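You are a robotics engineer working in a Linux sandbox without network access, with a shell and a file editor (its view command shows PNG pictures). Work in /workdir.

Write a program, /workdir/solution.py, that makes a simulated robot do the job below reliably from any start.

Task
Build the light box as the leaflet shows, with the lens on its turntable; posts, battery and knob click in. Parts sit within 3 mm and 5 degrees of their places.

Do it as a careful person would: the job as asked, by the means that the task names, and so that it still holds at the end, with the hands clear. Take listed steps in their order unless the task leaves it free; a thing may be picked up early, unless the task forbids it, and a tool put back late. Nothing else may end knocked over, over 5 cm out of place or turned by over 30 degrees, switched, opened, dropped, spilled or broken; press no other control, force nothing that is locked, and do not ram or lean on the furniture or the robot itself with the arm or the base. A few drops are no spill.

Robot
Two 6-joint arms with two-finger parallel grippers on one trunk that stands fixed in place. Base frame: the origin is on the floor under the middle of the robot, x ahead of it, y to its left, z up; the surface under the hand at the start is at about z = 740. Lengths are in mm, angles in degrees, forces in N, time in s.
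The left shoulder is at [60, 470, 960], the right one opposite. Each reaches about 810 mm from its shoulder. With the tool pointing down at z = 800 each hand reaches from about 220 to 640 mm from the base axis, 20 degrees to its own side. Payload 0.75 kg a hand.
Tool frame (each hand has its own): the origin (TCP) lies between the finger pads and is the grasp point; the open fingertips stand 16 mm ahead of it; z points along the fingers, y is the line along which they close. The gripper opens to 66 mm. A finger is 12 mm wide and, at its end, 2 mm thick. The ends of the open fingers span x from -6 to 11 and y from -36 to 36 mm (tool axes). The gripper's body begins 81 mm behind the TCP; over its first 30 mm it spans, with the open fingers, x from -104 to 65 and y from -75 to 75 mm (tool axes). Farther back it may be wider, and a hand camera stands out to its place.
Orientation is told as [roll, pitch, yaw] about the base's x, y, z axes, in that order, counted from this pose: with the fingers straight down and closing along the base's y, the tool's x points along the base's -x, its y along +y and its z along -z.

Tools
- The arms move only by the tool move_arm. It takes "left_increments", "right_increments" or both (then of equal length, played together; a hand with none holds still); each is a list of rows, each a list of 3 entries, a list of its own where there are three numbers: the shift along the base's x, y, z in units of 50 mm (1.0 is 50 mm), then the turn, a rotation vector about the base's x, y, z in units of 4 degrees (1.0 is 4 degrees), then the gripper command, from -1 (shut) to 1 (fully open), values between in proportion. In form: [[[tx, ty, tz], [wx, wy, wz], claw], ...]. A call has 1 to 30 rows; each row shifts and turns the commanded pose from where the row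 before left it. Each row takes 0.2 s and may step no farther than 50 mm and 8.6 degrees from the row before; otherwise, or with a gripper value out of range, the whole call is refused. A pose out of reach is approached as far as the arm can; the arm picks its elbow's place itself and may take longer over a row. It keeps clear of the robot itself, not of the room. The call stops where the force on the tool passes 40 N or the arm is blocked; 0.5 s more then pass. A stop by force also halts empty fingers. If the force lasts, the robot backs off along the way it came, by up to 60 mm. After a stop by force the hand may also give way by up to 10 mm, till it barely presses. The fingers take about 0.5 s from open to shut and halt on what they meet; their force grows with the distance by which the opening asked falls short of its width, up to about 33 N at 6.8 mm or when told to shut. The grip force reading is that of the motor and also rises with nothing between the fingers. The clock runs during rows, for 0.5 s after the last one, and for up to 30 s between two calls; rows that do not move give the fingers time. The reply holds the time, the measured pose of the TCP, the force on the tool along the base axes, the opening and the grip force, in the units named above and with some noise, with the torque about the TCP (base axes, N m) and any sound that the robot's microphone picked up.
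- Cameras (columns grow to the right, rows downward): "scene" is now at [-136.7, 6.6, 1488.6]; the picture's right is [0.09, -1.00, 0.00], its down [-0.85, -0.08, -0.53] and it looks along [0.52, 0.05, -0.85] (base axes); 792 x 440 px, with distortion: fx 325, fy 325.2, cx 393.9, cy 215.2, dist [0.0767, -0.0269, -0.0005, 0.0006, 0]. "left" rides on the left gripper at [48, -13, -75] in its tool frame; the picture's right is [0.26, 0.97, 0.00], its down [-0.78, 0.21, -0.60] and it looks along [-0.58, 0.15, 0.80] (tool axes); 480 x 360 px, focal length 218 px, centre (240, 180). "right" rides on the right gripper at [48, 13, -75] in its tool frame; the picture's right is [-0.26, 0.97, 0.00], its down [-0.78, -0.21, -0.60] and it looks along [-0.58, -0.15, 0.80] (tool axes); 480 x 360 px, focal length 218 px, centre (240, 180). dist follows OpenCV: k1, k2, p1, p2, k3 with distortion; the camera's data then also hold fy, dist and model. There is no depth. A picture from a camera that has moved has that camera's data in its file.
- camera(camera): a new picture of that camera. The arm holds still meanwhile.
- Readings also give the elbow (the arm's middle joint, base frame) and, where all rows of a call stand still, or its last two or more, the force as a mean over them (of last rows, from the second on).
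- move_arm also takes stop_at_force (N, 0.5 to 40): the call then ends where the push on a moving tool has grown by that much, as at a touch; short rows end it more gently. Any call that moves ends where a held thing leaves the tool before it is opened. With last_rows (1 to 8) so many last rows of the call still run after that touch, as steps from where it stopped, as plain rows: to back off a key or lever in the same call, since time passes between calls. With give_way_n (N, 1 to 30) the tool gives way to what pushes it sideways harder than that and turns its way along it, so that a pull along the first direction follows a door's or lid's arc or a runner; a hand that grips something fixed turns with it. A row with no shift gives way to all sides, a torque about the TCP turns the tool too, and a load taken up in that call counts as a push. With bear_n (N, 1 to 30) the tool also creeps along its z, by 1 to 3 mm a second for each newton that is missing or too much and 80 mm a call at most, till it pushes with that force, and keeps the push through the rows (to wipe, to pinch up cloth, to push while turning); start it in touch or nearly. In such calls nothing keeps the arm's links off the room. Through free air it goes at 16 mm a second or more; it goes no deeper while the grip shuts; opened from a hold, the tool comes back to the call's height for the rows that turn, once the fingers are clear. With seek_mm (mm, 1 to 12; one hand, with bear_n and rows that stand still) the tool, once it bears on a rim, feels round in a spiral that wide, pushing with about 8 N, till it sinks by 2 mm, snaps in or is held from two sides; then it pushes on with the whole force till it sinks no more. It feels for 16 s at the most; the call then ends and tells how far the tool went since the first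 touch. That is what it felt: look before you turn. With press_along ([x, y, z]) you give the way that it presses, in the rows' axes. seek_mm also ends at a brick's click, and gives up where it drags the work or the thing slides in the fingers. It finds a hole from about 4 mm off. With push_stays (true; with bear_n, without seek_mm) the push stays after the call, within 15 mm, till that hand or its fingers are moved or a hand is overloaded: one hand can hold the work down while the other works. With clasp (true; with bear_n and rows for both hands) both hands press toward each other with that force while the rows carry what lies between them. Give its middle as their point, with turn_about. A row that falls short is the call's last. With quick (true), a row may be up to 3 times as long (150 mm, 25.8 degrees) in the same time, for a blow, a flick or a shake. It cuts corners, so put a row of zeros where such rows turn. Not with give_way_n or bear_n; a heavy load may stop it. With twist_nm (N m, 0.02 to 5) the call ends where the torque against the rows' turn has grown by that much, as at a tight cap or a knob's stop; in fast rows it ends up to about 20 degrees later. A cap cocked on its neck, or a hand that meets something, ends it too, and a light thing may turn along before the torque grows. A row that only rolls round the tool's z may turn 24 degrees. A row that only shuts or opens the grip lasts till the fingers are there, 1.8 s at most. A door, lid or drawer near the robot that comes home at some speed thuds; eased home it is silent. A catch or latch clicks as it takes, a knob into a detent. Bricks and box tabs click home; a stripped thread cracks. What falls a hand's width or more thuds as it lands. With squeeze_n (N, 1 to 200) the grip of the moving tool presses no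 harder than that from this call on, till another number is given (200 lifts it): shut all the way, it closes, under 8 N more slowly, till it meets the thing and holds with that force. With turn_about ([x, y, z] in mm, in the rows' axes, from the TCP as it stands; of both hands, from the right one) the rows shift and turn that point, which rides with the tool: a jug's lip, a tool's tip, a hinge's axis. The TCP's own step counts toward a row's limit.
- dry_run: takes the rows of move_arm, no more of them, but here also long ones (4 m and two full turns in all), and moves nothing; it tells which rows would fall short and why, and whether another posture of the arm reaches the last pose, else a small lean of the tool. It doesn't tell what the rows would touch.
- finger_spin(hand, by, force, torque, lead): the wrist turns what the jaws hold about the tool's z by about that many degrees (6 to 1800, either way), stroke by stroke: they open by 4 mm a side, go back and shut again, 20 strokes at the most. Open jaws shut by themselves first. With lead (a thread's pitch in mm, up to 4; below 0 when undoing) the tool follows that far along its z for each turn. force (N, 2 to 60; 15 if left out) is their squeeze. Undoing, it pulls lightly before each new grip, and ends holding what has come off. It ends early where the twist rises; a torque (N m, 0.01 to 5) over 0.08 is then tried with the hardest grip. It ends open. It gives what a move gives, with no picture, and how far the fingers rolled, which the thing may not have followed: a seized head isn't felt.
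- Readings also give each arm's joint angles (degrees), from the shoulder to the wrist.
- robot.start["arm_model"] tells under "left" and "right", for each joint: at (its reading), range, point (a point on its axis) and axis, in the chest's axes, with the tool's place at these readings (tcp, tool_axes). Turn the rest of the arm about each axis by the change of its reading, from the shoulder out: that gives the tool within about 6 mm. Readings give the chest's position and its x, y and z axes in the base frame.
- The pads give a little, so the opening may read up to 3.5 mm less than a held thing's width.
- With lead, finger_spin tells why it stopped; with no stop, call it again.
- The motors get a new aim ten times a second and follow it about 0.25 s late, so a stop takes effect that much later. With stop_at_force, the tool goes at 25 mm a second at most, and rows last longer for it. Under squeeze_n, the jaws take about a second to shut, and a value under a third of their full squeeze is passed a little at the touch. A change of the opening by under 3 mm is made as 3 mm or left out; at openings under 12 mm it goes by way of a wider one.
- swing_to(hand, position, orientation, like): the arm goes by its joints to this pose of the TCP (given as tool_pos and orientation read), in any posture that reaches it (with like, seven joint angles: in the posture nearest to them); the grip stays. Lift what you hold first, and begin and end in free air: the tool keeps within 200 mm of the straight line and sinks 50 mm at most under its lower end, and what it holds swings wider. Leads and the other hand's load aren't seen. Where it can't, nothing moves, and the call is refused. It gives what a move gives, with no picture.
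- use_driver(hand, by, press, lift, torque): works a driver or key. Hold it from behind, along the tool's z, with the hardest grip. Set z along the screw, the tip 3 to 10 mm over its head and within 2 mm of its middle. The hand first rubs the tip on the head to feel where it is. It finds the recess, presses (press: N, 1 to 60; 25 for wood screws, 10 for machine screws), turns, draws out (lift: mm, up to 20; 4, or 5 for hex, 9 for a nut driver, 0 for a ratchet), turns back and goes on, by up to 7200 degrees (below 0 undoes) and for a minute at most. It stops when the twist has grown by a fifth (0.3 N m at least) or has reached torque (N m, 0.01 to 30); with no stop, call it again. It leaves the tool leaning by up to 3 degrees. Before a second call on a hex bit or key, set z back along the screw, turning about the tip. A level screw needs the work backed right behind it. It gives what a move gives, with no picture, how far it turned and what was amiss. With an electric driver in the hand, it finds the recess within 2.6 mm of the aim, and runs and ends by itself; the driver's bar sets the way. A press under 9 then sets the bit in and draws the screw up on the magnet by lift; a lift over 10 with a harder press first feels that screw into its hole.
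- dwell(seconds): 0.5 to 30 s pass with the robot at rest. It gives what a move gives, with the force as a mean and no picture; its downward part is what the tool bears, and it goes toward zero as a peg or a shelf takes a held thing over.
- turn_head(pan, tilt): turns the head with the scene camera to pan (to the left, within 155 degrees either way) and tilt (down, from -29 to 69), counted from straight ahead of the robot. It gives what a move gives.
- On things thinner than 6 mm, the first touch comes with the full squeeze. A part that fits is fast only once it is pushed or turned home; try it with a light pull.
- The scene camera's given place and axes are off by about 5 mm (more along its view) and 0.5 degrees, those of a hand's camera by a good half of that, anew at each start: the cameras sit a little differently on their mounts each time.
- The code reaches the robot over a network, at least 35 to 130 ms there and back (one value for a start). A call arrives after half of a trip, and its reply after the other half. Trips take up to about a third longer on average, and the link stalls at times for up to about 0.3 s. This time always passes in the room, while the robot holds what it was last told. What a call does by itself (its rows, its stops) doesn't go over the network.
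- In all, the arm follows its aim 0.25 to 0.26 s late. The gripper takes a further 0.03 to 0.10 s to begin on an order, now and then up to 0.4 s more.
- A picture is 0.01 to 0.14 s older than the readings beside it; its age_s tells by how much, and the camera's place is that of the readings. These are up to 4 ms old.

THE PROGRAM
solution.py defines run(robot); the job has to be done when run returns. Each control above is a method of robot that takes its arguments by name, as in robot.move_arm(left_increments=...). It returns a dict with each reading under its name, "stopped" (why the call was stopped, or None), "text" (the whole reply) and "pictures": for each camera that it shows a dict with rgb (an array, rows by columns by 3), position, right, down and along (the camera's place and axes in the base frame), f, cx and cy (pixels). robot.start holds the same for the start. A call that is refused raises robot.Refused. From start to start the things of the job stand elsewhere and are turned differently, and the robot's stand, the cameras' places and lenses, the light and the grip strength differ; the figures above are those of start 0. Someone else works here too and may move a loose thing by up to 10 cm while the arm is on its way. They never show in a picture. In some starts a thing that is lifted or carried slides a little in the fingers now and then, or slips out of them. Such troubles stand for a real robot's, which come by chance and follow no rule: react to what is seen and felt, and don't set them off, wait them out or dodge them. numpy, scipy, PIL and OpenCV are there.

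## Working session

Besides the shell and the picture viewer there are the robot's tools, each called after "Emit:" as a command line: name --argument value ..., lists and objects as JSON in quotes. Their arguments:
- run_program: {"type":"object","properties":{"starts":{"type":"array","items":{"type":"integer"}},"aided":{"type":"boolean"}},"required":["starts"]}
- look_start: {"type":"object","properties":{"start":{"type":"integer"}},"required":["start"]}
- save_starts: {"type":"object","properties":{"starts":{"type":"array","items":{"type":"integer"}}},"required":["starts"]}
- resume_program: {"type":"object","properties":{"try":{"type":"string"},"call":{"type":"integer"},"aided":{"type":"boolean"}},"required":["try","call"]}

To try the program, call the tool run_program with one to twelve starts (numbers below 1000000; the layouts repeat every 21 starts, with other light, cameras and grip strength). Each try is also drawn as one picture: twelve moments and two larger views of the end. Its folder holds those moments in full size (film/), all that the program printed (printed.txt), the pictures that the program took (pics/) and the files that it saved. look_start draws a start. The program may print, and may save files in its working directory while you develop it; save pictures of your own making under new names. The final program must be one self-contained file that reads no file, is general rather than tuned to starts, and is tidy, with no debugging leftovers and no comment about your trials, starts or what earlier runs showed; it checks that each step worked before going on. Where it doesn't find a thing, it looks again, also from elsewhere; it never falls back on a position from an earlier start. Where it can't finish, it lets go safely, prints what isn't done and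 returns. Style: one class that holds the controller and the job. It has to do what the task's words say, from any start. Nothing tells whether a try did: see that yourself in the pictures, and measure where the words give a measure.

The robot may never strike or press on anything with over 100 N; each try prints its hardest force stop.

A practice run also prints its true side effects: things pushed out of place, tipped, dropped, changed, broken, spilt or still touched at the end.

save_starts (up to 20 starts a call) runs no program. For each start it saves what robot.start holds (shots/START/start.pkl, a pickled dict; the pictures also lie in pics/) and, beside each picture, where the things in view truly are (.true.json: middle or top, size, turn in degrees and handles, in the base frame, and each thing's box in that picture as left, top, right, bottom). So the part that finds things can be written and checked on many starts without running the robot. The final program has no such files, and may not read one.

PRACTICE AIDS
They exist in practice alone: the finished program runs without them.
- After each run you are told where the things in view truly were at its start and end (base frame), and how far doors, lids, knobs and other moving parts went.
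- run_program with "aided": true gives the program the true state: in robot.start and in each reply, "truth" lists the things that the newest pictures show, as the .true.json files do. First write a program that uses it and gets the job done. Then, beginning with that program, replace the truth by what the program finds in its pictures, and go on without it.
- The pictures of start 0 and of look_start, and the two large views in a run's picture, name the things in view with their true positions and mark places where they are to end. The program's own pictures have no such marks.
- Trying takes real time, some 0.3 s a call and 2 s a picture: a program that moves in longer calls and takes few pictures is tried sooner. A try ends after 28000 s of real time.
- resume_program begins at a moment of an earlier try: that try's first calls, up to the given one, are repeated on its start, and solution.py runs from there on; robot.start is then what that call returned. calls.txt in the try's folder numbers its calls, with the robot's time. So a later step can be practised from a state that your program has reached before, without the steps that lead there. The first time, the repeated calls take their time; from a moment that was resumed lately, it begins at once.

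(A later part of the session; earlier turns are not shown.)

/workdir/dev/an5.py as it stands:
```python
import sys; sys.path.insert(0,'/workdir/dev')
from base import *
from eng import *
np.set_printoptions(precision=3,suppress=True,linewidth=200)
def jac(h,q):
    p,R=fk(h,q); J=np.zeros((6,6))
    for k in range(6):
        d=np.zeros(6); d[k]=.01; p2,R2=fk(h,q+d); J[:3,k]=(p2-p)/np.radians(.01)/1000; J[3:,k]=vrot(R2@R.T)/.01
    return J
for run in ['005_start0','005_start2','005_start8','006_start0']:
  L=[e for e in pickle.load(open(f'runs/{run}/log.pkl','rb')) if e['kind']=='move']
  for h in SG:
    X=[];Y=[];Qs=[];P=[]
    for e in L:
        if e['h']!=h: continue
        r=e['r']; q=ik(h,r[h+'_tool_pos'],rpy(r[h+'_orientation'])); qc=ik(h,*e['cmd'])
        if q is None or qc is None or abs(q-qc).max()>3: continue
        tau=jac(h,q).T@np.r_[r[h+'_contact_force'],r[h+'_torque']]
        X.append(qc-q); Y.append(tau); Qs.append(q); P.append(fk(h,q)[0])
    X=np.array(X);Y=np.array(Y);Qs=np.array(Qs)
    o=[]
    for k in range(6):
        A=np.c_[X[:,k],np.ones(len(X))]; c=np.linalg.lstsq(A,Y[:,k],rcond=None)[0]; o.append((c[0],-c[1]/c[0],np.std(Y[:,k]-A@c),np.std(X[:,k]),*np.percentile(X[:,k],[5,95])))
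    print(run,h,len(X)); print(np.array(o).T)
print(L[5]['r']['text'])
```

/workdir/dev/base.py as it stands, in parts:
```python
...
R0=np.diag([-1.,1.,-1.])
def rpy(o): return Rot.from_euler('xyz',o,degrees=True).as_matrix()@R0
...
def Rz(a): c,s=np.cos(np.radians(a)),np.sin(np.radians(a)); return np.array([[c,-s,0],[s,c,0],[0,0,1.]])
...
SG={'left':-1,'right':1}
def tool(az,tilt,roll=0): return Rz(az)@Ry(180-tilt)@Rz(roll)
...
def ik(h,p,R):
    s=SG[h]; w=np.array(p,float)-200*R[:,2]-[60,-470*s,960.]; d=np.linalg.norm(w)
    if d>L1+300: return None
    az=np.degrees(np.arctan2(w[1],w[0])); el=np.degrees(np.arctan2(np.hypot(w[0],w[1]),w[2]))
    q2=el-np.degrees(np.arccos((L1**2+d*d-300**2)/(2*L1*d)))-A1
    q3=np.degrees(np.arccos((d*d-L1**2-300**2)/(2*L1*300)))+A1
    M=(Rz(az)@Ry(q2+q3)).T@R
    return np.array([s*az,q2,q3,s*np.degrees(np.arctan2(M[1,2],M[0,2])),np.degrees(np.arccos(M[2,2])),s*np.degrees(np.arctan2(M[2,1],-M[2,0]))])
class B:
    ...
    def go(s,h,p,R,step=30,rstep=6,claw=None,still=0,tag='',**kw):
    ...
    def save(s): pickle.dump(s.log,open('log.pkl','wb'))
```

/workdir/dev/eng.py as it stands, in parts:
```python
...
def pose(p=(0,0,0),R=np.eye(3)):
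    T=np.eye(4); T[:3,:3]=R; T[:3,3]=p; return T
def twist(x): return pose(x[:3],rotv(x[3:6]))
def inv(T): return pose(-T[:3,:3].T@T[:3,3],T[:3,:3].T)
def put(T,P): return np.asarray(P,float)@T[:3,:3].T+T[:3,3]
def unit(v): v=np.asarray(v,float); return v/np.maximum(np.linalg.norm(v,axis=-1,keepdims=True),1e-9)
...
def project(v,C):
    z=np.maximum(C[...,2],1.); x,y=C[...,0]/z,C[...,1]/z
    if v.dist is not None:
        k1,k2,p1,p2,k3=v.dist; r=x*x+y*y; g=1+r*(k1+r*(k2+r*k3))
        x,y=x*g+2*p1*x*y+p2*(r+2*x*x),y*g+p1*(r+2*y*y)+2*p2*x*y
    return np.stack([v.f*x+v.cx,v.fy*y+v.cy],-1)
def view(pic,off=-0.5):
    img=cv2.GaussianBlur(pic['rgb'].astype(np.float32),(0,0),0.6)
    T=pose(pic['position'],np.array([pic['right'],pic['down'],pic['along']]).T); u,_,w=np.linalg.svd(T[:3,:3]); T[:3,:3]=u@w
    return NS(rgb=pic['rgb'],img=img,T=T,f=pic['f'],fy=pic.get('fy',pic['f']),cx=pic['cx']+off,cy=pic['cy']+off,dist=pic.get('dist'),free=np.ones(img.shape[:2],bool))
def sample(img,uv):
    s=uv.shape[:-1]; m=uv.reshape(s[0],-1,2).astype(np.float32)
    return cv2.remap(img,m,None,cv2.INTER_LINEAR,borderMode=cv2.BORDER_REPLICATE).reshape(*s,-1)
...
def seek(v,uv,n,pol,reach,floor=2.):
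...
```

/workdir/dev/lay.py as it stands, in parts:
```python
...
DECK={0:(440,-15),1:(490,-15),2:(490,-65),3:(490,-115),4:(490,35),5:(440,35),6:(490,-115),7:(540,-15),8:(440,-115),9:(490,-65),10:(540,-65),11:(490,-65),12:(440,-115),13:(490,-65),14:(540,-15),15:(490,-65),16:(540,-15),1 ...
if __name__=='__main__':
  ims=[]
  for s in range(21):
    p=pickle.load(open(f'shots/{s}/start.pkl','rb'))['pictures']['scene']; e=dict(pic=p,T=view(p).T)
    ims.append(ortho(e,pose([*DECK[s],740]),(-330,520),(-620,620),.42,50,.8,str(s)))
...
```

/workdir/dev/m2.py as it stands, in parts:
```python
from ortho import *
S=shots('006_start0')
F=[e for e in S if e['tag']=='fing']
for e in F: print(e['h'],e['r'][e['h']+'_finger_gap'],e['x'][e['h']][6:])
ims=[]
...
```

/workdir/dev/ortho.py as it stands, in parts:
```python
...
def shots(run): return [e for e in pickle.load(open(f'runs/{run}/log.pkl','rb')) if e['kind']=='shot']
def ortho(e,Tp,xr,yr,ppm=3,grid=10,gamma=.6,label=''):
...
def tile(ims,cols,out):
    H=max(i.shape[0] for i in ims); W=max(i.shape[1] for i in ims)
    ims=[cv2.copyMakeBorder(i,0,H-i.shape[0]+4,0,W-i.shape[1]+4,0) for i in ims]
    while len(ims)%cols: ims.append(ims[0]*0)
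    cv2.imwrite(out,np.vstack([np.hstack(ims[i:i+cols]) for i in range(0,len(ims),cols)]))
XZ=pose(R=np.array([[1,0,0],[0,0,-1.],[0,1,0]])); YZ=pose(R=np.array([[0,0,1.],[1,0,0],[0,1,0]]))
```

View /workdir/pics/a.png

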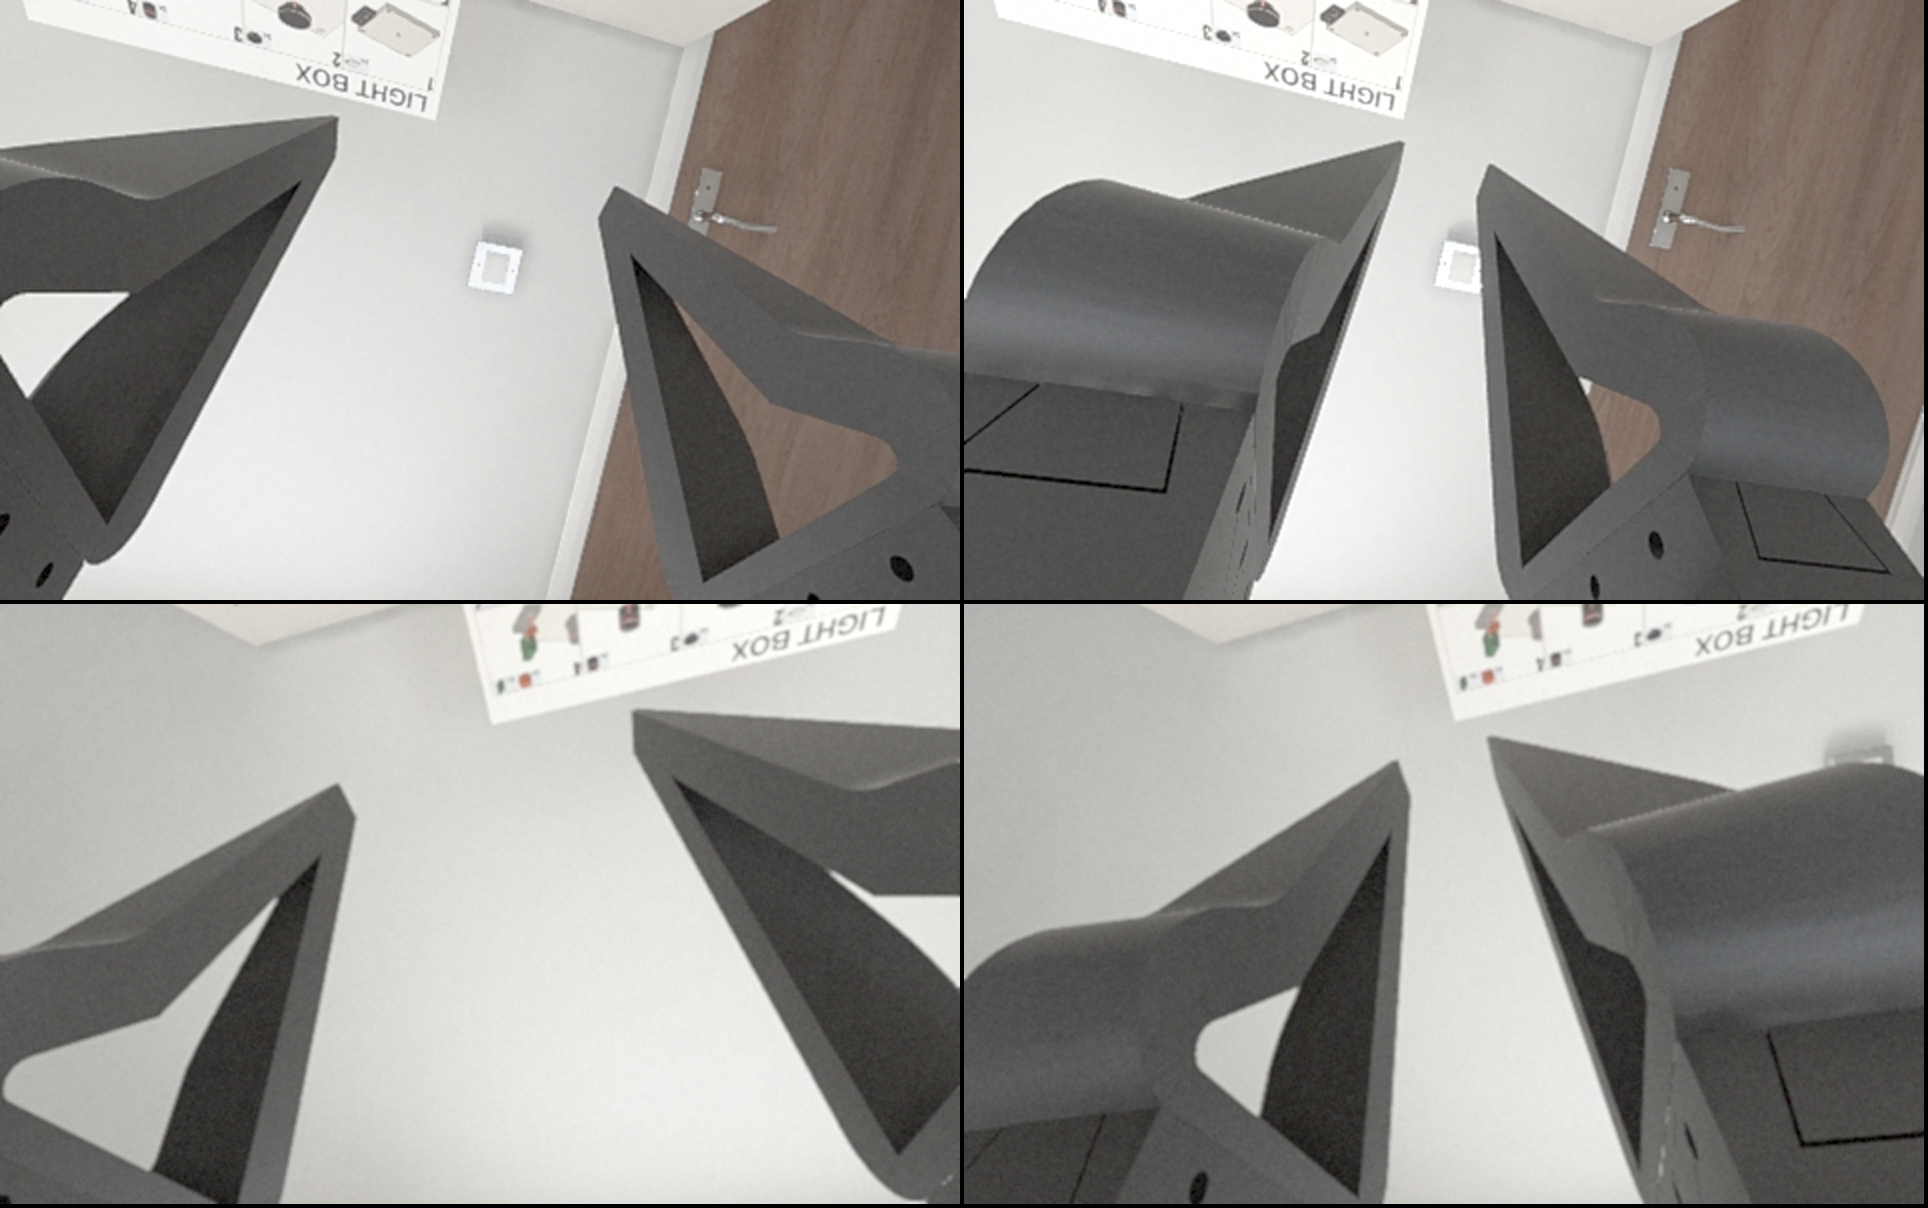

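```bash
cd /workdir; cat dev/an4.py | head -30; cat > dev/m3.py <<'E'
from ortho import *
from scipy.optimize import least_squares
S=shots('006_start0'); F=[e for e in S if e['tag']=='fing']
def M0(h):
    s=SG[h]; M=pose([48.3,12.8*s,-74.5],np.array([[-.2561*s,-.7759,-.5767],[.9666,-.2055*s,-.1528*s],[0,-.5965,.8026]])); u,_,w=np.linalg.svd(M[:3,:3]); M[:3,:3]=u@w; return M
def backproj(h,m,uv):
    T=twist(m)@M0(h); return T[:3,3],T[:3,:3]@unit([(uv[0]-239.5)/217.8,(uv[1]-179.5)/217.8,1])
def tri(obs):
    A=np.zeros((3,3)); b=np.zeros(3)
    for uv,gap,side in obs:
        o,d=backproj('left',F[0]['x']['left'][6:],uv); o=o-[0,side*gap/2,0]; o=o*[1,side,1]; d=d*[1,side,1]; P=np.eye(3)-np.outer(d,d); A+=P; b+=P@o
    return np.linalg.solve(A,b)
P=np.array([tri([((167.9,118.6),66,-1),((307,153.5),66,1),((218.4,131.4),19.9,-1),((261.9,143.4),19.9,1)]),tri([((166.6,138.4),66,-1),((299.1,170.6),66,1),((256.6,158.1),19.9,1)]),tri([((68.6,322.6),66,-1),((155.9,326.6),19.9,-1)]),[-20,15,-35]])
print(P)
for uv in [(111.6,160.1),(68.6,150.1),(25.1,170.1),(0,209.6),(180,183)]:
    o,d=backproj('left',F[0]['x']['left'][6:],uv); print(uv,[np.round((o+d*(z-o[2])/d[2]+[0,10,0])*[1,-1,1]) for z in(-45,-55,-65)])
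def edges(P,gap):
    out=[]
    for side in(-1,1):
        Q=(P+[0,gap/2,0])*[1,side,1]; c=Q.mean(0)+[0,side*10,-10]
        for a,b,n,t0,t1 in((0,1,4,.2,.8),(1,2,14,.05,.9),(0,3,10,.04,.6)):
            t=np.linspace(t0,t1,n)[:,None]; out.append(np.c_[Q[a]+t*(Q[b]-Q[a]),np.tile(np.r_[unit(Q[b]-Q[a]),c],(n,1))])
    return np.vstack(out)
def meas(v,T,E,reach):
    uv=project(v,put(T,E[:,:3])); t=unit(project(v,put(T,E[:,:3]+.2*E[:,3:6]))-uv); n=np.c_[-t[:,1],t[:,0]]
    n*=np.sign(np.sum(n*(uv-project(v,put(T,E[:,6:9]))),1))[:,None]
    off,G=seek(v,uv,n,np.ones(len(n)),reach); ok=(G>6)&(uv[:,0]>4)&(uv[:,0]<475)&(uv[:,1]<355)
    return uv+off[:,None]*n,n,ok
if __name__=='__main__':
  G=[e for e in F if e['r'][e['h']+'_finger_gap']>30]; V=[view(e['pic']) for e in G]
  m0=np.r_[G[0]['x']['left'][6:],G[0]['x']['right'][6:]]; x=np.r_[P.ravel(),m0]; x0=x.copy()
  def Tof(x,h): return inv(twist(x[12:18] if h=='left' else x[18:])@M0(h))
  for reach in(12,8,5,3,2,2):
    O=[meas(v,Tof(x,e['h']),edges(x[:12].reshape(4,3),e['r'][e['h']+'_finger_gap']),reach) for e,v in zip(G,V)]
    def res(x):
        r=[(x[:12]-x0[:12])/5,(x[12:]-m0)/np.tile([1,1,1,.2,.2,.2],2)]
        for e,v,(uv,n,ok) in zip(G,V,O): r.append(np.sum((project(v,put(Tof(x,e['h']),edges(x[:12].reshape(4,3),e['r'][e['h']+'_finger_gap'])[:,:3]))-uv)*n,1)[ok])
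        return np.concatenate(r)
    o=least_squares(res,x,loss='cauchy',f_scale=reach/4); x=o.x; print(len(o.fun),np.median(abs(o.fun[24:])))
  P=x[:12].reshape(4,3); print(P,x[12:],m0)
  R={'left':[],'right':[]}
  for s in list(range(24))+[42]:
    st=pickle.load(open(f'shots/{s}/start.pkl','rb'))
    for h in SG:
        v=view(st['pictures'][h]); E=edges(P,66); m=np.zeros(6)
        g=cv2.GaussianBlur(v.img.mean(2),(0,0),2); gr=np.dstack([cv2.Sobel(g,-1,1,0),cv2.Sobel(g,-1,0,1)])/8
        _,n,_=meas(v,inv(M0(h)),E,2); a=np.arange(-7,7.1,1); W=np.array([(i,j,k) for i in a for j in a for k in a])
        sc=np.clip(np.sum(sample(gr,project(v,put(inv(M0(h)),E[None,:,:3]-W[:,None])))*n,2),-2,8).mean(1); m[:3]=W[sc.argmax()]
        for reach in(4,3,2,2):
            uv,n,ok=meas(v,inv(twist(m)@M0(h)),E,reach)
            o=least_squares(lambda m:np.r_[np.sum((project(v,put(inv(twist(m)@M0(h)),E[:,:3]))-uv)*n,1)[ok],m[3:]/.3*.5],m,loss='cauchy',f_scale=reach/4); m=o.x
        R[h].append(np.r_[m,ok.sum(),np.median(abs(o.fun))])
        if s in(0,2,8,21): print(s,h,R[h][-1])
  for h in SG: print(h,np.mean(R[h],0),np.std(R[h],0),np.max(R[h],0),np.min(R[h],0))
E
python3 dev/m3.py
```

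```text
import sys; sys.path.insert(0,'dev')
from base import *
from eng import *
from scipy.optimize import least_squares
np.set_printoptions(precision=2,suppress=True,linewidth=200)
out=pickle.load(open('dev/cal.pkl','rb'))
def grav(h,q):
    def U(q):
        s=SG[h]; A=Rz(s*q[0]); B=A@Ry(q[1]+q[2]); R=B@Rz(s*q[3])@Ry(q[4])@Rz(s*q[5])
        e=A@Ry(q[1])@[60,0,300.]; w=e+B[:,2]*300
        return (0.8*e[2]*.7+0.8*(e[2]+w[2])/2+0.9*(w[2]+R[2,2]*90))*9.81/1000
    return np.array([(U(q+d*1e-3)-U(q))/1e-3*57.3 for d in np.eye(6)])
for k,S in out.items():
    h=k[1]
    for e in S:
        e['g']=grav(h,e['q']); e['dir']=np.sign(np.array(ik(h,*e['cmd']))-e['q'])
    for name in ('off','off+mount','off+mount+grav','off+mount+grav+z','off+mount+grav+z+scale'):
        def res(x):
            r=[]
            for e in S:
                q=e['q']+x[:6]+('grav' in name)*x[12:18]*e['g']+('scale' in name)*x[19:25]*(e['q']-[55,25,70,0,70,0])/100
                Tt=pose(*fk(h,q)); M=inv(e['Tt'])@e['v'].T
                Tc=Tt@twist(x[6:12]*('mount' in name))@M
                D=inv(e['T'])@inv(Tc)@pose([0,0,x[18]*('z' in name)])@e['TD']
                d=np.r_[D[:3,3],vrot(D[:3,:3])]
                r.append(np.linalg.cholesky(np.linalg.inv(e['cov'])).T@d)
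            return np.r_[np.concatenate(r),x[:6]/10,x[6:9]/5,x[9:12]/1,x[12:]/5]
        s=least_squares(res,np.zeros(25))
        r=s.fun[:6*len(S)].reshape(-1,6)
        print(k,name,'rms',np.sqrt((r**2).mean(0)),'\n    off',s.x[:6],'mount',s.x[6:12],'grav',s.x[12:18],'z',s.x[18].round(2),s.x[19:]) if name!='off' else None
[[  9.72  -0.63  10.74]
 [  1.45  -0.98   9.34]
 [-26.1    5.14 -52.72]
 [-20.    15.   -35.  ]]
(111.6, 160.1) [array([ 25.,  17., -45.]), array([ 33.,  12., -55.]), array([ 41.,   6., -65.])]
(68.6, 150.1) [array([ 25.,  24., -45.]), array([ 33.,  16., -55.]), array([ 41.,   9., -65.])]
(25.1, 170.1) [array([ 19.,  32., -45.]), array([ 29.,  22., -55.]), array([ 38.,  12., -65.])]
(0, 209.6) [array([  6.,  40., -45.]), array([ 20.,  28., -55.]), array([ 33.,  16., -65.])]
(180, 183) [array([ 23.,   5., -45.]), array([ 32.,   3., -55.]), array([ 40.,   2., -65.])]
326 0.18226763776631094
347 0.19714655992286412
334 0.1658241864862166
304 0.11184368868250974
289 0.10784752038252055
283 0.107012575332984
[[ -3.99   0.44  11.34]
 [ -1.75  -0.05  15.33]
 [-26.71   6.85 -52.35]
 [  8.65   0.07 -35.  ]] [ 2.12  0.78 -2.85  0.    0.11  0.01 -1.82 -1.95  1.58  0.1   0.21 -0.01] [ 2.18  2.29 -2.95  0.52  0.07  0.01 -1.97 -2.54  1.76 -0.06  0.25 -0.  ]
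0 left [ 1.1   0.66 -9.15  0.04  0.01  0.08 39.    0.13]
0 right [-2.8  -1.86 -4.    0.15  0.01 -0.14 39.    0.13]
2 left [-0.48 -1.5  -3.61  0.08 -0.1   1.19 38.    0.16]
2 right [-2.11 -0.78 -6.53 -0.06  0.09 -0.07 38.    0.12]
8 left [-4.71 -0.7  -2.17 -0.12  0.    0.19 37.    0.13]
8 right [-4.07 -0.99 -2.91 -0.12 -0.04 -0.04 39.    0.13]
21 left [-3.97  1.72 -7.1  -0.17  0.34  0.31 39.    0.14]
21 right [-3.38  1.6  -5.29 -0.05  0.25 -1.14 41.    0.17]
left [-1.08 -0.03 -4.91 -0.02  0.03  0.23 38.04  0.13] [2.53 1.38 4.25 0.12 0.13 0.34 2.32 0.03] [ 4.7   3.01 10.46  0.25  0.34  1.28 42.    0.22] [ -5.18  -2.68 -11.2   -0.24  -0.16  -0.02  32.     0.08]
right [-1.86  0.04 -4.89  0.08  0.04 -0.31 39.2   0.13] [2.24 1.65 4.11 0.11 0.12 0.33 1.6  0.03] [ 3.67  3.06 13.22  0.33  0.27 -0.03 43.    0.2 ] [-6.32 -3.   -9.06 -0.12 -0.3  -1.14 36.    0.07]
```

```bash
cd /workdir; timeout 500 python3 dev/an4.py 2>&1 | tail -20
```

```text
(2, 'right') off+mount+grav+z rms [1.59 1.3  0.93 1.23 0.83 0.68] 
    off [-0.82 -0.42  0.5   2.82 -0.91 -6.23] mount [ 0.72  0.01 -2.49  0.03 -0.22 -0.06] grav [ 0.   -0.04  0.07  0.05  0.5   0.  ] z 2.81 [0. 0. 0. 0. 0. 0.]
(2, 'right') off+mount+grav+z+scale rms [1.22 1.28 0.64 0.91 0.56 0.62] 
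    off [-0.74  0.28  1.01  2.78 -1.14 -6.18] mount [ 0.27 -0.03  1.01  0.04 -0.24 -0.07] grav [-0.    0.1   0.08 -0.01  0.11 -0.  ] z -0.02 [ 0.66  1.05 -0.34 -0.15 -0.26  0.19]
(8, 'left') off+mount rms [2.11 2.15 1.   0.77 1.18 1.19] 
    off [-1.01 -0.38  0.51  1.79  1.46  0.74] mount [-4.29  1.03  5.82  0.07  0.36 -0.  ] grav [0. 0. 0. 0. 0. 0.] z 0.0 [0. 0. 0. 0. 0. 0.]
(8, 'left') off+mount+grav rms [2.18 1.97 1.   0.72 1.26 1.11] 
    off [-1.01 -0.27  0.48  1.79  1.53  0.72] mount [-4.27  1.04  5.76  0.07  0.33 -0.01] grav [-0.    0.01 -0.   -0.05  0.24  0.  ] z 0.0 [0. 0. 0. 0. 0. 0.]
(8, 'left') off+mount+grav+z rms [2.19 1.97 1.   0.72 1.26 1.1 ] 
    off [-1.02 -0.27  0.47  1.79  1.53  0.73] mount [-4.28  1.04  5.69  0.07  0.33 -0.01] grav [-0.    0.01 -0.   -0.04  0.24  0.  ] z 0.11 [0. 0. 0. 0. 0. 0.]
(8, 'left') off+mount+grav+z+scale rms [1.39 1.24 1.03 0.91 0.69 0.64] 
    off [-0.98 -0.03  0.15  1.86  1.44  0.65] mount [-3.32  1.31 -1.6   0.12  0.66 -0.02] grav [-0.   -0.03  0.03 -2.43  1.24  0.  ] z 3.79 [-1.37  0.11  0.87  4.47  0.74 -0.09]
(8, 'right') off+mount rms [2.14 1.82 1.89 1.56 1.36 0.52] 
    off [ 0.63  0.45 -0.36 -1.05 -0.97 -0.32] mount [-0.88 -0.06  3.02 -0.07 -0.26 -0.  ] grav [0. 0. 0. 0. 0. 0.] z 0.0 [0. 0. 0. 0. 0. 0.]
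(8, 'right') off+mount+grav rms [1.38 1.45 1.06 1.31 1.12 0.56] 
    off [ 0.64  0.07 -0.17 -1.07 -1.06 -0.32] mount [-1.3  -0.06  3.2  -0.11 -0.22  0.  ] grav [-0.   -0.04 -0.   -0.27  0.01  0.  ] z 0.0 [0. 0. 0. 0. 0. 0.]
(8, 'right') off+mount+grav+z rms [1.34 1.51 1.05 1.3  1.06 0.58] 
    off [ 0.63  0.01 -0.18 -1.07 -1.02 -0.31] mount [-1.45 -0.06  2.55 -0.11 -0.19 -0.01] grav [-0.   -0.04  0.   -0.18  0.08  0.  ] z 1.13 [0. 0. 0. 0. 0. 0.]
(8, 'right') off+mount+grav+z+scale rms [1.26 1.29 0.88 1.02 0.95 0.74] 
    off [ 0.66  0.25  0.44 -1.07 -1.24 -0.34] mount [-1.81  0.08  3.84 -0.08 -0.18  0.01] grav [ 0.    0.02  0.06 -0.41  0.11 -0.  ] z -0.66 [ 0.4   0.03 -0.42  0.4  -0.34  0.24]
```

```bash
cd /workdir; sed -i 's/\[-20,15,-35\]/[23,17,-43]/' dev/m3.py; cat >> dev/m3.py <<'E'
  ims=[]
  for e,v in zip(G,V):
    im=cv2.resize(v.rgb[...,::-1],None,fx=1.3,fy=1.3)
    for u in project(v,put(Tof(x,e['h']),edges(P,e['r'][e['h']+'_finger_gap'])[:,:3])): cv2.circle(im,tuple((u*1.3+.5).astype(int)),1,(0,0,255),-1)
    ims.append(im)
  tile(ims,3,'pics/a.png')
E
python3 dev/m3.py | tail -n +10
```

```text
358 0.1461186841259952
356 0.12989145356222792
355 0.1186054307899164
354 0.1135367612111545
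354 0.11567626342517534
354 0.11432443545996067
[[  8.05   0.36  16.79]
 [ -1.66  -0.04  15.6 ]
 [-26.54   6.8  -52.42]
 [ 19.36  28.41 -42.98]] [ 2.13  0.65 -2.89 -0.03  0.1  -0.28 -1.72 -1.92  1.61  0.07  0.22  0.05] [ 2.18  2.29 -2.95  0.52  0.07  0.01 -1.97 -2.54  1.76 -0.06  0.25 -0.  ]
0 left [ 2.17  0.62 -2.91 -0.04  0.03 -0.3  56.    0.07]
0 right [-1.69 -1.93  1.57  0.16  0.18  0.03 56.    0.08]
2 left [ 0.33 -1.86  2.33 -0.19 -0.04  0.   54.    0.1 ]
2 right [-1.18 -0.69 -0.51  0.04  0.01  0.43 56.    0.09]
8 left [-3.58 -0.64  3.33 -0.11  0.17 -0.01 53.    0.09]
8 right [-2.99 -1.02  2.79 -0.17  0.04  0.17 56.    0.09]
21 left [-3.04  1.52 -1.77 -0.28  0.43 -0.44 56.    0.09]
21 right [-2.42  1.82 -0.05  0.21  0.66 -0.2  56.    0.11]
left [-0.3  -0.09 -0.5  -0.06  0.08 -0.13 53.68  0.1 ] [2.37 1.37 2.64 0.18 0.13 0.14 2.4  0.02] [ 5.69  3.12  4.89  0.35  0.43  0.03 56.    0.14] [-4.19 -2.67 -8.05 -0.45 -0.16 -0.44 47.    0.07]
right [-1.    0.1  -0.05  0.13  0.13  0.09 55.28  0.09] [1.99 1.64 1.92 0.14 0.16 0.18 1.04 0.02] [ 3.48  2.9   3.86  0.42  0.66  0.45 56.    0.12] [-5.26 -2.9  -3.61 -0.17 -0.2  -0.34 52.    0.05]
```

```bash
cd /workdir
cat > dev/e4.py <<'E'
import sys
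def run(robot):
    sys.stdout=open('out.txt','w')
    try: run2(robot)
    finally: sys.stdout.flush(); sys.stdout=sys.__stdout__
def run2(robot):
    b=B(robot); h='right'
    for k in SG: b.cmd[k]=[b.cmd[k][0]+[0,0,4],R0]
    try:
        b.go('left',[300,420,1050],R0)
        for p,R in (((400,-70),tool(45,0)),((490,-70),tool(0,40)),((420,-60),tool(90,40)),((500,40),tool(50,45))):
            b.go(h,[*p,880],R,claw=-1); b.go(h,[*p,815],R,still=1,tag='hover')
            for k in range(30):
                r=b.go(h,b.cmd[h][0]-[0,0,5],R,still=1,tag='press')
                if r[h+'_contact_force'][2]>27 or r['stopped']: break
            b.go(h,[*p,880],R,still=1,tag='up')
        R=tool(45,20); b.go(h,[400,-70,830],R,still=1,tag='x')
        z=[0,0,0]
        def mv(rows,**k):
            r=robot.move_arm(right_increments=rows,**k); print('MV',k,r['t'],r['right_tool_pos'],r['right_orientation'],r['right_contact_force'],r['stopped']); return r
        r=mv([[[0,0,-.1],z,-1]]*20,stop_at_force=8); print(r['text'][:300])
        mv([[z,z,-1]]*5); mv([[[0,0,.1],z,-1]]*8)
        r=mv([[z,z,-1]]*15,bear_n=20,press_along=[0,0,-1]); print(r['text'][:300])
        mv([[z,z,-1]]*5); mv([[[0,0,.1],z,-1]]*4)
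        r=mv([[z,z,-1]]*5,bear_n=10,seek_mm=4,press_along=[0,0,-1]); print(r['text'][:400])
        mv([[z,z,-1]]*5); mv([[[0,0,.1],z,-1]]*8)
    finally: b.save()
E
cat dev/base.py dev/e4.py > solution.py
```

```text
(no output)
```

Emit:
run_program --starts '[0]'

```text
start 0: the program ran to its end; ended at 100 s after 66 calls; force stops 0; side effects: none; picture: runs/007_start0/film.png
truly, at the start (base frame, mm): backdrop panel middle [500.0, 185.0, 819.0], turned 0.0 degrees; diffuser panel middle [500.0, 245.0, 819.0], turned 0.0 degrees; diffuser panel middle [500.0, 305.0, 819.0], turned 0.0 degrees; turntable middle [316.0, -245.0, 760.0], turned -123.0 degrees; red ringed lens middle [316.0, -373.0, 771.0], turned -4.0 degrees; top rail middle [500.0, -220.0, 759.0], turned -90.0 degrees; light bar middle [500.0, -325.0, 754.0], turned 0.0 degrees; top rail middle [500.0, -270.0, 759.0], turned -90.0 degrees; light bar middle [500.0, -380.0, 754.0], turned 0.0 degrees; grooved post middle [335.0, 150.0, 833.0], turned -90.0 degrees; grooved post middle [335.0, 210.0, 833.0], turned -90.0 degrees; grooved post middle [335.0, 270.0, 833.0], turned -90.0 degrees; grooved post middle [335.0, 330.0, 833.0], turned -90.0 degrees; lamp battery middle [602.0, 124.0, 761.0], turned 178.0 degrees; dimmer knob middle [592.0, -127.0, 757.0], turned 3.0 degrees; light box deck middle [440.0, -38.0, 764.0], turned -90.0 degrees
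truly, at the end (base frame, mm): backdrop panel middle [500.0, 185.0, 819.0], turned 0.0 degrees; diffuser panel middle [500.0, 245.0, 819.0], turned 0.0 degrees; diffuser panel middle [500.0, 305.0, 819.0], turned 0.0 degrees; turntable middle [316.0, -245.0, 760.0], turned -123.0 degrees; red ringed lens middle [316.0, -373.0, 771.0], turned -4.0 degrees; top rail middle [500.0, -220.0, 759.0], turned -90.0 degrees; light bar middle [500.0, -325.0, 754.0], turned 0.0 degrees; top rail middle [500.0, -270.0, 759.0], turned -90.0 degrees; light bar middle [500.0, -380.0, 754.0], turned 0.0 degrees; grooved post middle [335.0, 150.0, 833.0], turned -90.0 degrees; grooved post middle [335.0, 210.0, 833.0], turned -90.0 degrees; grooved post middle [335.0, 270.0, 833.0], turned -90.0 degrees; grooved post middle [335.0, 330.0, 833.0], turned -90.0 degrees; lamp battery middle [602.0, 124.0, 761.0], turned 178.0 degrees; dimmer knob middle [592.0, -127.0, 757.0], turned 3.0 degrees; light box deck middle [441.0, -36.0, 764.0], turned -90.0 degrees
```

```bash
cd /workdir; grep -A40 '^MV' runs/007_start0/out.txt | grep -v '^left\|^chest\|^head\|^right_' | cut -c1-220; cat > dev/an7.py <<'E'
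exec(open('dev/an5.py').read().split("for run in")[0])
np.set_printoptions(precision=2,suppress=True,linewidth=200,sign=' ',floatmode='fixed')
h='right'
for e in pickle.load(open(f'runs/007_start0/log.pkl','rb')):
    if e['tag'] not in('hover','press'): continue
    r=e['r']; q=ik(h,r[h+'_tool_pos'],rpy(r[h+'_orientation'])); qc=ik(h,*e['cmd'])
    print(e['tag'][0],'dp',r[h+'_tool_pos']-e['cmd'][0],'e',qc-q,'tau',jac(h,q).T@np.r_[r[h+'_contact_force'],r[h+'_torque']],'F',r[h+'_contact_force'])
E
python3 dev/an7.py
```

```text
MV {'stop_at_force': 8} 70.0 [398.8, -71.6, 788.6] [0.0, -19.5, 44.9] [1.0, 0.5, 1.1] stopped in row 11 (right hand): the force on the tool changed by as much as was asked; the commanded pose now lies on the row's line, 
t: 70.0
MV {} 71.6 [398.5, -71.8, 788.6] [0.0, -19.4, 44.9] [0.9, -0.2, -0.6] None
MV {} 73.7 [393.3, -75.4, 816.3] [0.1, -17.7, 45.2] [0.4, 0.7, -3.8] None
MV {'bear_n': 20, 'press_along': [0, 0, -1]} 77.3 [397.6, -69.7, 788.4] [0.4, -19.9, 45.3] [-7.7, -8.8, 16.8] None
t: 77.3
le
MV {} 78.8 [397.6, -69.6, 788.5] [0.4, -19.9, 45.3] [-5.4, -6.4, 14.4] None
MV {} 80.2 [394.9, -73.5, 788.6] [0.2, -18.4, 45.2] [1.3, 2.7, -1.9] None
MV {'bear_n': 10, 'seek_mm': 4, 'press_along': [0, 0, -1]} 96.7 [389.3, -80.0, 788.7] [0.6, -22.0, 45.3] [8.4, 10.7, 7.2] None
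t: 96.7
MV {} 98.3 [389.2, -80.1, 788.7] [0.6, -22.0, 45.2] [7.1, 9.9, 7.7] None
MV {} 100.4 [378.8, -94.3, 803.5] [0.2, -18.1, 45.3] [1.7, 2.3, -3.4] None
h dp [-1.90 -0.40 -0.30] e [-0.05  0.15 -0.35 -0.24  0.02  0.15] tau [ 0.15 -0.81 -0.12  0.07  0.29  0.05] F [-1.0, -0.6, 2.0]
p dp [-1.70 -0.30 -0.20] e [-0.04  0.19 -0.40 -0.23  0.13  0.15] tau [ 0.02 -0.78 -0.62  0.06 -0.10  0.04] F [0.6, 0.9, 1.4]
p dp [-1.80 -0.30 -0.10] e [-0.05  0.14 -0.29 -0.24 -0.03  0.15] tau [-0.08 -1.25 -0.69 -0.02  0.05 -0.01] F [0.4, 0.2, 2.5]
p dp [-1.50 -0.30  0.10] e [-0.02  0.19 -0.34 -0.23  0.07  0.18] tau [ 0.62 -1.36 -0.95  0.24 -0.10  0.03] F [-0.1, 1.8, 2.5]
p dp [-1.70 -0.10  0.30] e [-0.06  0.20 -0.33 -0.23  0.04  0.15] tau [ 0.63 -1.23 -0.90  0.18 -0.12 -0.02] F [0.0, 1.8, 2.2]
p dp [-1.70 -0.40 -0.40] e [-0.03  0.18 -0.43 -0.23  0.17  0.17] tau [-0.31 -0.78 -0.44 -0.08  0.04  0.03] F [0.7, 0.0, 1.6]
p dp [-1.60 -0.50  1.70] e [-0.02  0.39 -0.39 -0.23 -0.08  0.19] tau [ 0.29 -4.21 -1.86  0.08  0.32 -0.03] F [-0.9, -0.3, 8.6]
p dp [-1.50 -0.40  6.60] e [-0.02  0.85 -0.26 -0.23 -0.68  0.19] tau [ 0.14 -7.02 -1.86  0.01  1.53 -0.05] F [-4.2, -4.7, 16.0]
p dp [-1.40 -0.30 11.50] e [-0.02  1.40 -0.28 -0.22 -1.10  0.18] tau [-0.15 -9.62 -1.98 -0.02  2.56 -0.01] F [-6.8, -8.5, 22.7]
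p dp [-1.20 -0.20 16.40] e [-0.01  1.94 -0.29 -0.22 -1.53  0.19] tau [ -0.40 -12.42  -2.35  -0.11   3.47   0.00] F [-9.0, -11.8, 29.6]
h dp [-0.80 -2.10 -2.10] e [ 0.17  0.06 -0.36 -0.50  0.16  0.58] tau [-0.41 -0.83 -0.22 -0.05  0.31  0.07] F [-0.3, -0.9, 1.8]
p dp [-0.70 -2.20 -1.80] e [ 0.19  0.12 -0.39 -0.52  0.21  0.55] tau [ 0.02 -0.62 -0.42 -0.08  0.01  0.01] F [0.2, 0.4, 1.1]
p dp [-0.80 -2.10 -2.20] e [ 0.17  0.06 -0.37 -0.48  0.22  0.72] tau [-0.21 -0.32  0.10  0.02  0.30  0.03] F [-0.6, -0.8, 1.0]
p dp [-1.00 -2.20 -1.90] e [ 0.16  0.12 -0.44 -0.48  0.21  0.71] tau [ 0.37 -1.34 -0.41 -0.05  0.19  0.02] F [-1.6, -0.4, 2.8]
p dp [-1.10 -2.30 -1.70] e [ 0.15  0.16 -0.46 -0.49  0.18  0.57] tau [-0.52 -0.99 -0.28 -0.10  0.35  0.06] F [-0.2, -1.1, 2.1]
p dp [-0.70 -2.20 -1.00] e [ 0.18  0.23 -0.50 -0.36  0.28  0.51] tau [ 0.04 -1.48 -1.10 -0.21 -0.09  0.04] F [0.8, 1.1, 2.3]
p dp [-0.90 -2.20  1.90] e [ 0.08  0.54 -0.56 -0.29 -0.07  0.58] tau [ 0.26 -3.27 -0.55 -0.12  0.78  0.02] F [-4.2, -3.0, 7.4]
p dp [-0.50 -1.90  6.70] e [-0.03  1.02 -0.70  0.15 -0.40  0.41] tau [-0.26 -5.92 -0.08 -0.15  1.88 -0.04] F [-9.3, -9.3, 14.4]
p dp [-0.40 -1.70 11.50] e [-0.13  1.53 -0.78  0.18 -0.83  0.76] tau [-0.31 -8.79  0.34 -0.19  3.10 -0.10] F [-15.3, -15.0, 22.0]
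p dp [ 0.40 -1.10 16.30] e [-0.19  1.99 -0.81  0.36 -1.10  0.72] tau [  0.09 -11.48  -0.39  -0.39   3.58  -0.16] F [-18.1, -16.5, 27.8]
h dp [-2.60  0.60 -1.10] e [-0.12 -0.18  0.19  0.44 -0.65 -0.52] tau [ 0.05 -0.80 -0.47  0.08  0.13 -0.04] F [0.2, 0.0, 1.6]
p dp [-2.50  0.60 -0.90] e [-0.12 -0.15  0.19  0.49 -0.62 -0.50] tau [ 0.46 -0.54 -0.26  0.09  0.26 -0.02] F [-0.4, 0.5, 1.2]
p dp [-2.70  0.60 -0.90] e [-0.11 -0.17  0.23  0.55 -0.73 -0.55] tau [-0.45 -0.93 -0.52  0.03  0.02 -0.03] F [0.8, -0.7, 1.9]
p dp [-2.70  0.90 -0.70] e [-0.12 -0.16  0.20  0.38 -0.69 -0.35] tau [-0.18 -1.07 -0.68  0.11  0.03 -0.03] F [0.6, -0.1, 2.0]
p dp [-2.90  0.50 -0.70] e [-0.10 -0.10  0.09  0.34 -0.67 -0.26] tau [ 0.29 -1.26 -0.75  0.18  0.19 -0.03] F [0.0, 0.5, 2.4]
p dp [-2.80  0.50  0.80] e [-0.06  0.07  0.05  0.37 -0.78 -0.33] tau [-0.34 -2.20 -1.04  0.16  0.17 -0.05] F [0.2, -1.1, 4.4]
p dp [-2.60  0.50  5.70] e [ 0.02  0.70 -0.15  0.40 -1.02 -0.59] tau [-0.44 -4.74 -0.90  0.20  1.00  0.02] F [-3.4, -5.5, 11.2]
p dp [-2.40  0.70 10.20] e [ 0.09  1.25 -0.29  0.41 -1.28 -1.13] tau [-0.08 -7.65  0.84 -0.11  2.62  0.07] F [-12.3, -14.4, 20.7]
p dp [-2.20  0.80 15.10] e [ 0.20  1.81 -0.38  0.60 -1.73 -1.45] tau [ -0.20 -10.49   1.13  -0.09   3.63   0.14] F [-16.7, -19.8, 28.4]
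h dp [-1.90 -0.50 -3.10] e [ 0.01 -0.18  0.06 -1.10 -0.60  1.20] tau [ 0.36 -1.20 -0.86 -0.00 -0.23 -0.04] F [0.3, 1.1, 1.8]
p dp [-2.20 -0.60 -3.70] e [-0.04 -0.19 -0.04 -0.79 -0.48  0.80] tau [ 0.59 -1.40 -0.87 -0.03 -0.21 -0.07] F [-0.3, 0.9, 2.2]
p dp [-2.20 -0.90 -4.30] e [-0.02 -0.22 -0.12 -0.89 -0.38  0.92] tau [ 0.31 -1.66 -1.01  0.01 -0.26 -0.03] F [0.0, 0.6, 2.6]
p dp [-2.40 -1.10 -3.70] e [-0.02 -0.10 -0.23 -0.91 -0.39  0.94] tau [ 0.34 -1.23 -0.72 -0.00 -0.16 -0.03] F [-0.2, 0.5, 2.0]
p dp [-2.50 -1.20 -3.50] e [-0.02 -0.06 -0.28 -0.94 -0.38  0.97] tau [ 0.75 -2.08 -1.17 -0.00 -0.31 -0.06] F [-0.8, 0.7, 3.3]
p dp [-2.50 -1.30 -1.30] e [-0.01  0.23 -0.44 -0.99 -0.41  1.03] tau [-0.09 -3.01 -0.56 -0.03  0.12 -0.03] F [-3.5, -4.4, 6.2]
p dp [-2.10 -0.70  3.40] e [-0.05  0.71 -0.55 -0.60 -0.47  0.55] tau [-0.36 -5.30 -0.33 -0.10  0.51 -0.07] F [-8.2, -10.5, 11.7]
p dp [-1.00  0.40  8.20] e [ 0.02  1.06 -0.43 -1.47 -0.56  1.58] tau [-0.09 -8.15 -1.19 -0.00  0.36 -0.01] F [-11.2, -13.3, 17.0]
p dp [  0.20   1.50  13.00] e [ 0.04  1.43 -0.40 -1.66 -0.46  1.78] tau [ 0.64 -9.48 -1.13  0.00  0.54 -0.04] F [-14.8, -15.8, 20.1]
p dp [  3.90   5.30  18.30] e [ 0.01  1.28  0.36 -0.98  0.24  1.08] tau [ 0.33 -8.85 -4.60  0.06 -1.51  0.01] F [-2.3, -1.9, 13.9]
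p dp [  4.90   6.70  23.20] e [ 0.00  1.66  0.33 -1.30  0.49  1.33] tau [  0.79 -10.27  -5.54   0.03  -1.88  -0.05] F [-2.4, -1.1, 15.8]
p dp [  6.70   8.50  28.20] e [ 0.05  1.89  0.62 -2.09  0.55  2.19] tau [  1.00 -11.24  -6.22   0.05  -2.17  -0.04] F [-2.4, -0.6, 17.0]
p dp [  7.70   9.80  33.10] e [ 0.01  2.26  0.71 -1.58  0.50  1.59] tau [  1.07 -12.90  -6.95   0.00  -2.42  -0.10] F [-3.3, -1.6, 19.7]
p dp [  9.40  11.70  38.00] e [ 0.02  2.50  0.91 -1.92  0.77  1.93] tau [  0.22 -14.38  -7.71   0.05  -2.76  -0.01] F [-2.9, -2.9, 21.9]
p dp [ 10.30  12.80  43.00] e [ 0.02  2.93  0.89 -2.04  0.76  2.04] tau [  1.10 -14.93  -7.94   0.06  -2.81  -0.04] F [-4.2, -2.5, 22.8]
p dp [ 12.10  14.40  47.90] e [ 0.02  3.19  1.08 -1.60  0.91  1.61] tau [  0.23 -15.80  -8.27   0.03  -2.99  -0.03] F [-4.0, -4.2, 24.2]
p dp [ 13.10  16.10  52.60] e [-0.03  3.51  1.09 -1.55  1.18  1.59] tau [ -0.30 -17.68  -9.28   0.01  -3.39  -0.03] F [-3.8, -5.1, 27.0]
p dp [ 14.60  17.20  57.70] e [ 0.02  3.90  1.11 -2.10  1.27  2.15] tau [  0.06 -18.69 -10.01   0.05  -3.70  -0.02] F [-3.8, -4.3, 28.2]
```

```bash
cd /workdir; grep '^MV' runs/007_start0/out.txt | head -1 | cut -c100-900; tail -12 runs/007_start0/calls.txt | cut -c1-400; python3 - <<'E'
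import pickle
s=pickle.load(open('shots/0/start.pkl','rb')); print(s.keys()); p=s['pictures']['left']; print({k:v for k,v in p.items() if k!='rgb'}); p=s['pictures']['scene']; print({k:v for k,v in p.items() if k!='rgb'})
print([round(pickle.load(open(f'shots/{i}/start.pkl','rb'))['pictures']['left']['f'],1) for i in range(12)])
E
```

```text
w 11 (right hand): the force on the tool changed by as much as was asked; the commanded pose now lies on the row's line, as far along as the tool got
55 63.6 s move_arm
56 65.4 s move_arm
57 67.3 s move_arm
58 70.0 s move_arm
59 71.6 s move_arm
60 73.7 s move_arm
61 77.3 s move_arm
62 78.8 s move_arm
63 80.2 s move_arm
64 96.7 s move_arm
65 98.3 s move_arm
66 100.4 s move_arm
dict_keys(['stopped', 'text', 't', 'left_tool_pos', 'left_orientation', 'left_contact_force', 'left_torque', 'left_finger_gap', 'left_grip_force', 'left_joint angles', 'left_elbow', 'right_tool_pos', 'right_orientation', 'right_contact_force', 'right_torque', 'right_finger_gap', 'right_grip_force', 'right_joint angles', 'right_elbow', 'chest position', 'chest axes', 'head pan, tilt', 'pictures', 'arm_model'])
{'position': array([ 316.5,  191.9, 1117.8]), 'right': array([-0.2553,  0.9668,  0.0131]), 'down': array([0.7822, 0.1986, 0.5906]), 'along': array([ 0.5684,  0.1609, -0.8069]), 'f': 217.8, 'cx': 240.0, 'cy': 180.0, 'age_s': 0.045}
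{'position': array([-136.7,    6.6, 1488.6]), 'right': array([ 0.0938, -0.9956,  0.    ]), 'down': array([-0.8462, -0.0797, -0.5269]), 'along': array([ 0.5246,  0.0494, -0.8499]), 'f': 325.0, 'cx': 393.9, 'cy': 215.2, 'fy': 325.2, 'dist': array([ 0.0767, -0.0269, -0.0005,  0.0006,  0.    ]), 'model': 'radial', 'age_s': 0.015}
[217.8, 217.8, 217.8, 217.8, 217.8, 217.8, 217.8, 217.8, 217.8, 217.8, 217.8, 217.8]
```

```bash
cd /workdir; cat > dev/m4.py <<'E'
from ortho import *
S=shots('006_start0'); TD=pose([440,-15,768])
def side(e,c,z0,r,h,ppm):
    d=np.array(c)-e['T'][:2,3]; az=np.degrees(np.arctan2(d[1],d[0]))
    return ortho(e,pose([*c,z0],Rz(az-90))@XZ,(-r,r),(-15,h),ppm,5,.5)
ims=[side(S[42],(316,-373),748,40,65,7),side(S[41],(316,-245),748,40,65,7),side(S[43],(592,-127),748,40,65,7),
ortho(S[32],TD,(-35,85),(-165,-95),4.6,5,.5),ortho(S[34],TD,(-35,85),(-165,-95),4.6,5,.5),ortho(S[33],TD,(-35,85),(-165,-95),4.6,5,.5)]
tile(ims,3,'pics/a.png')
E
python3 dev/m4.py
```

```text
(no output)
```

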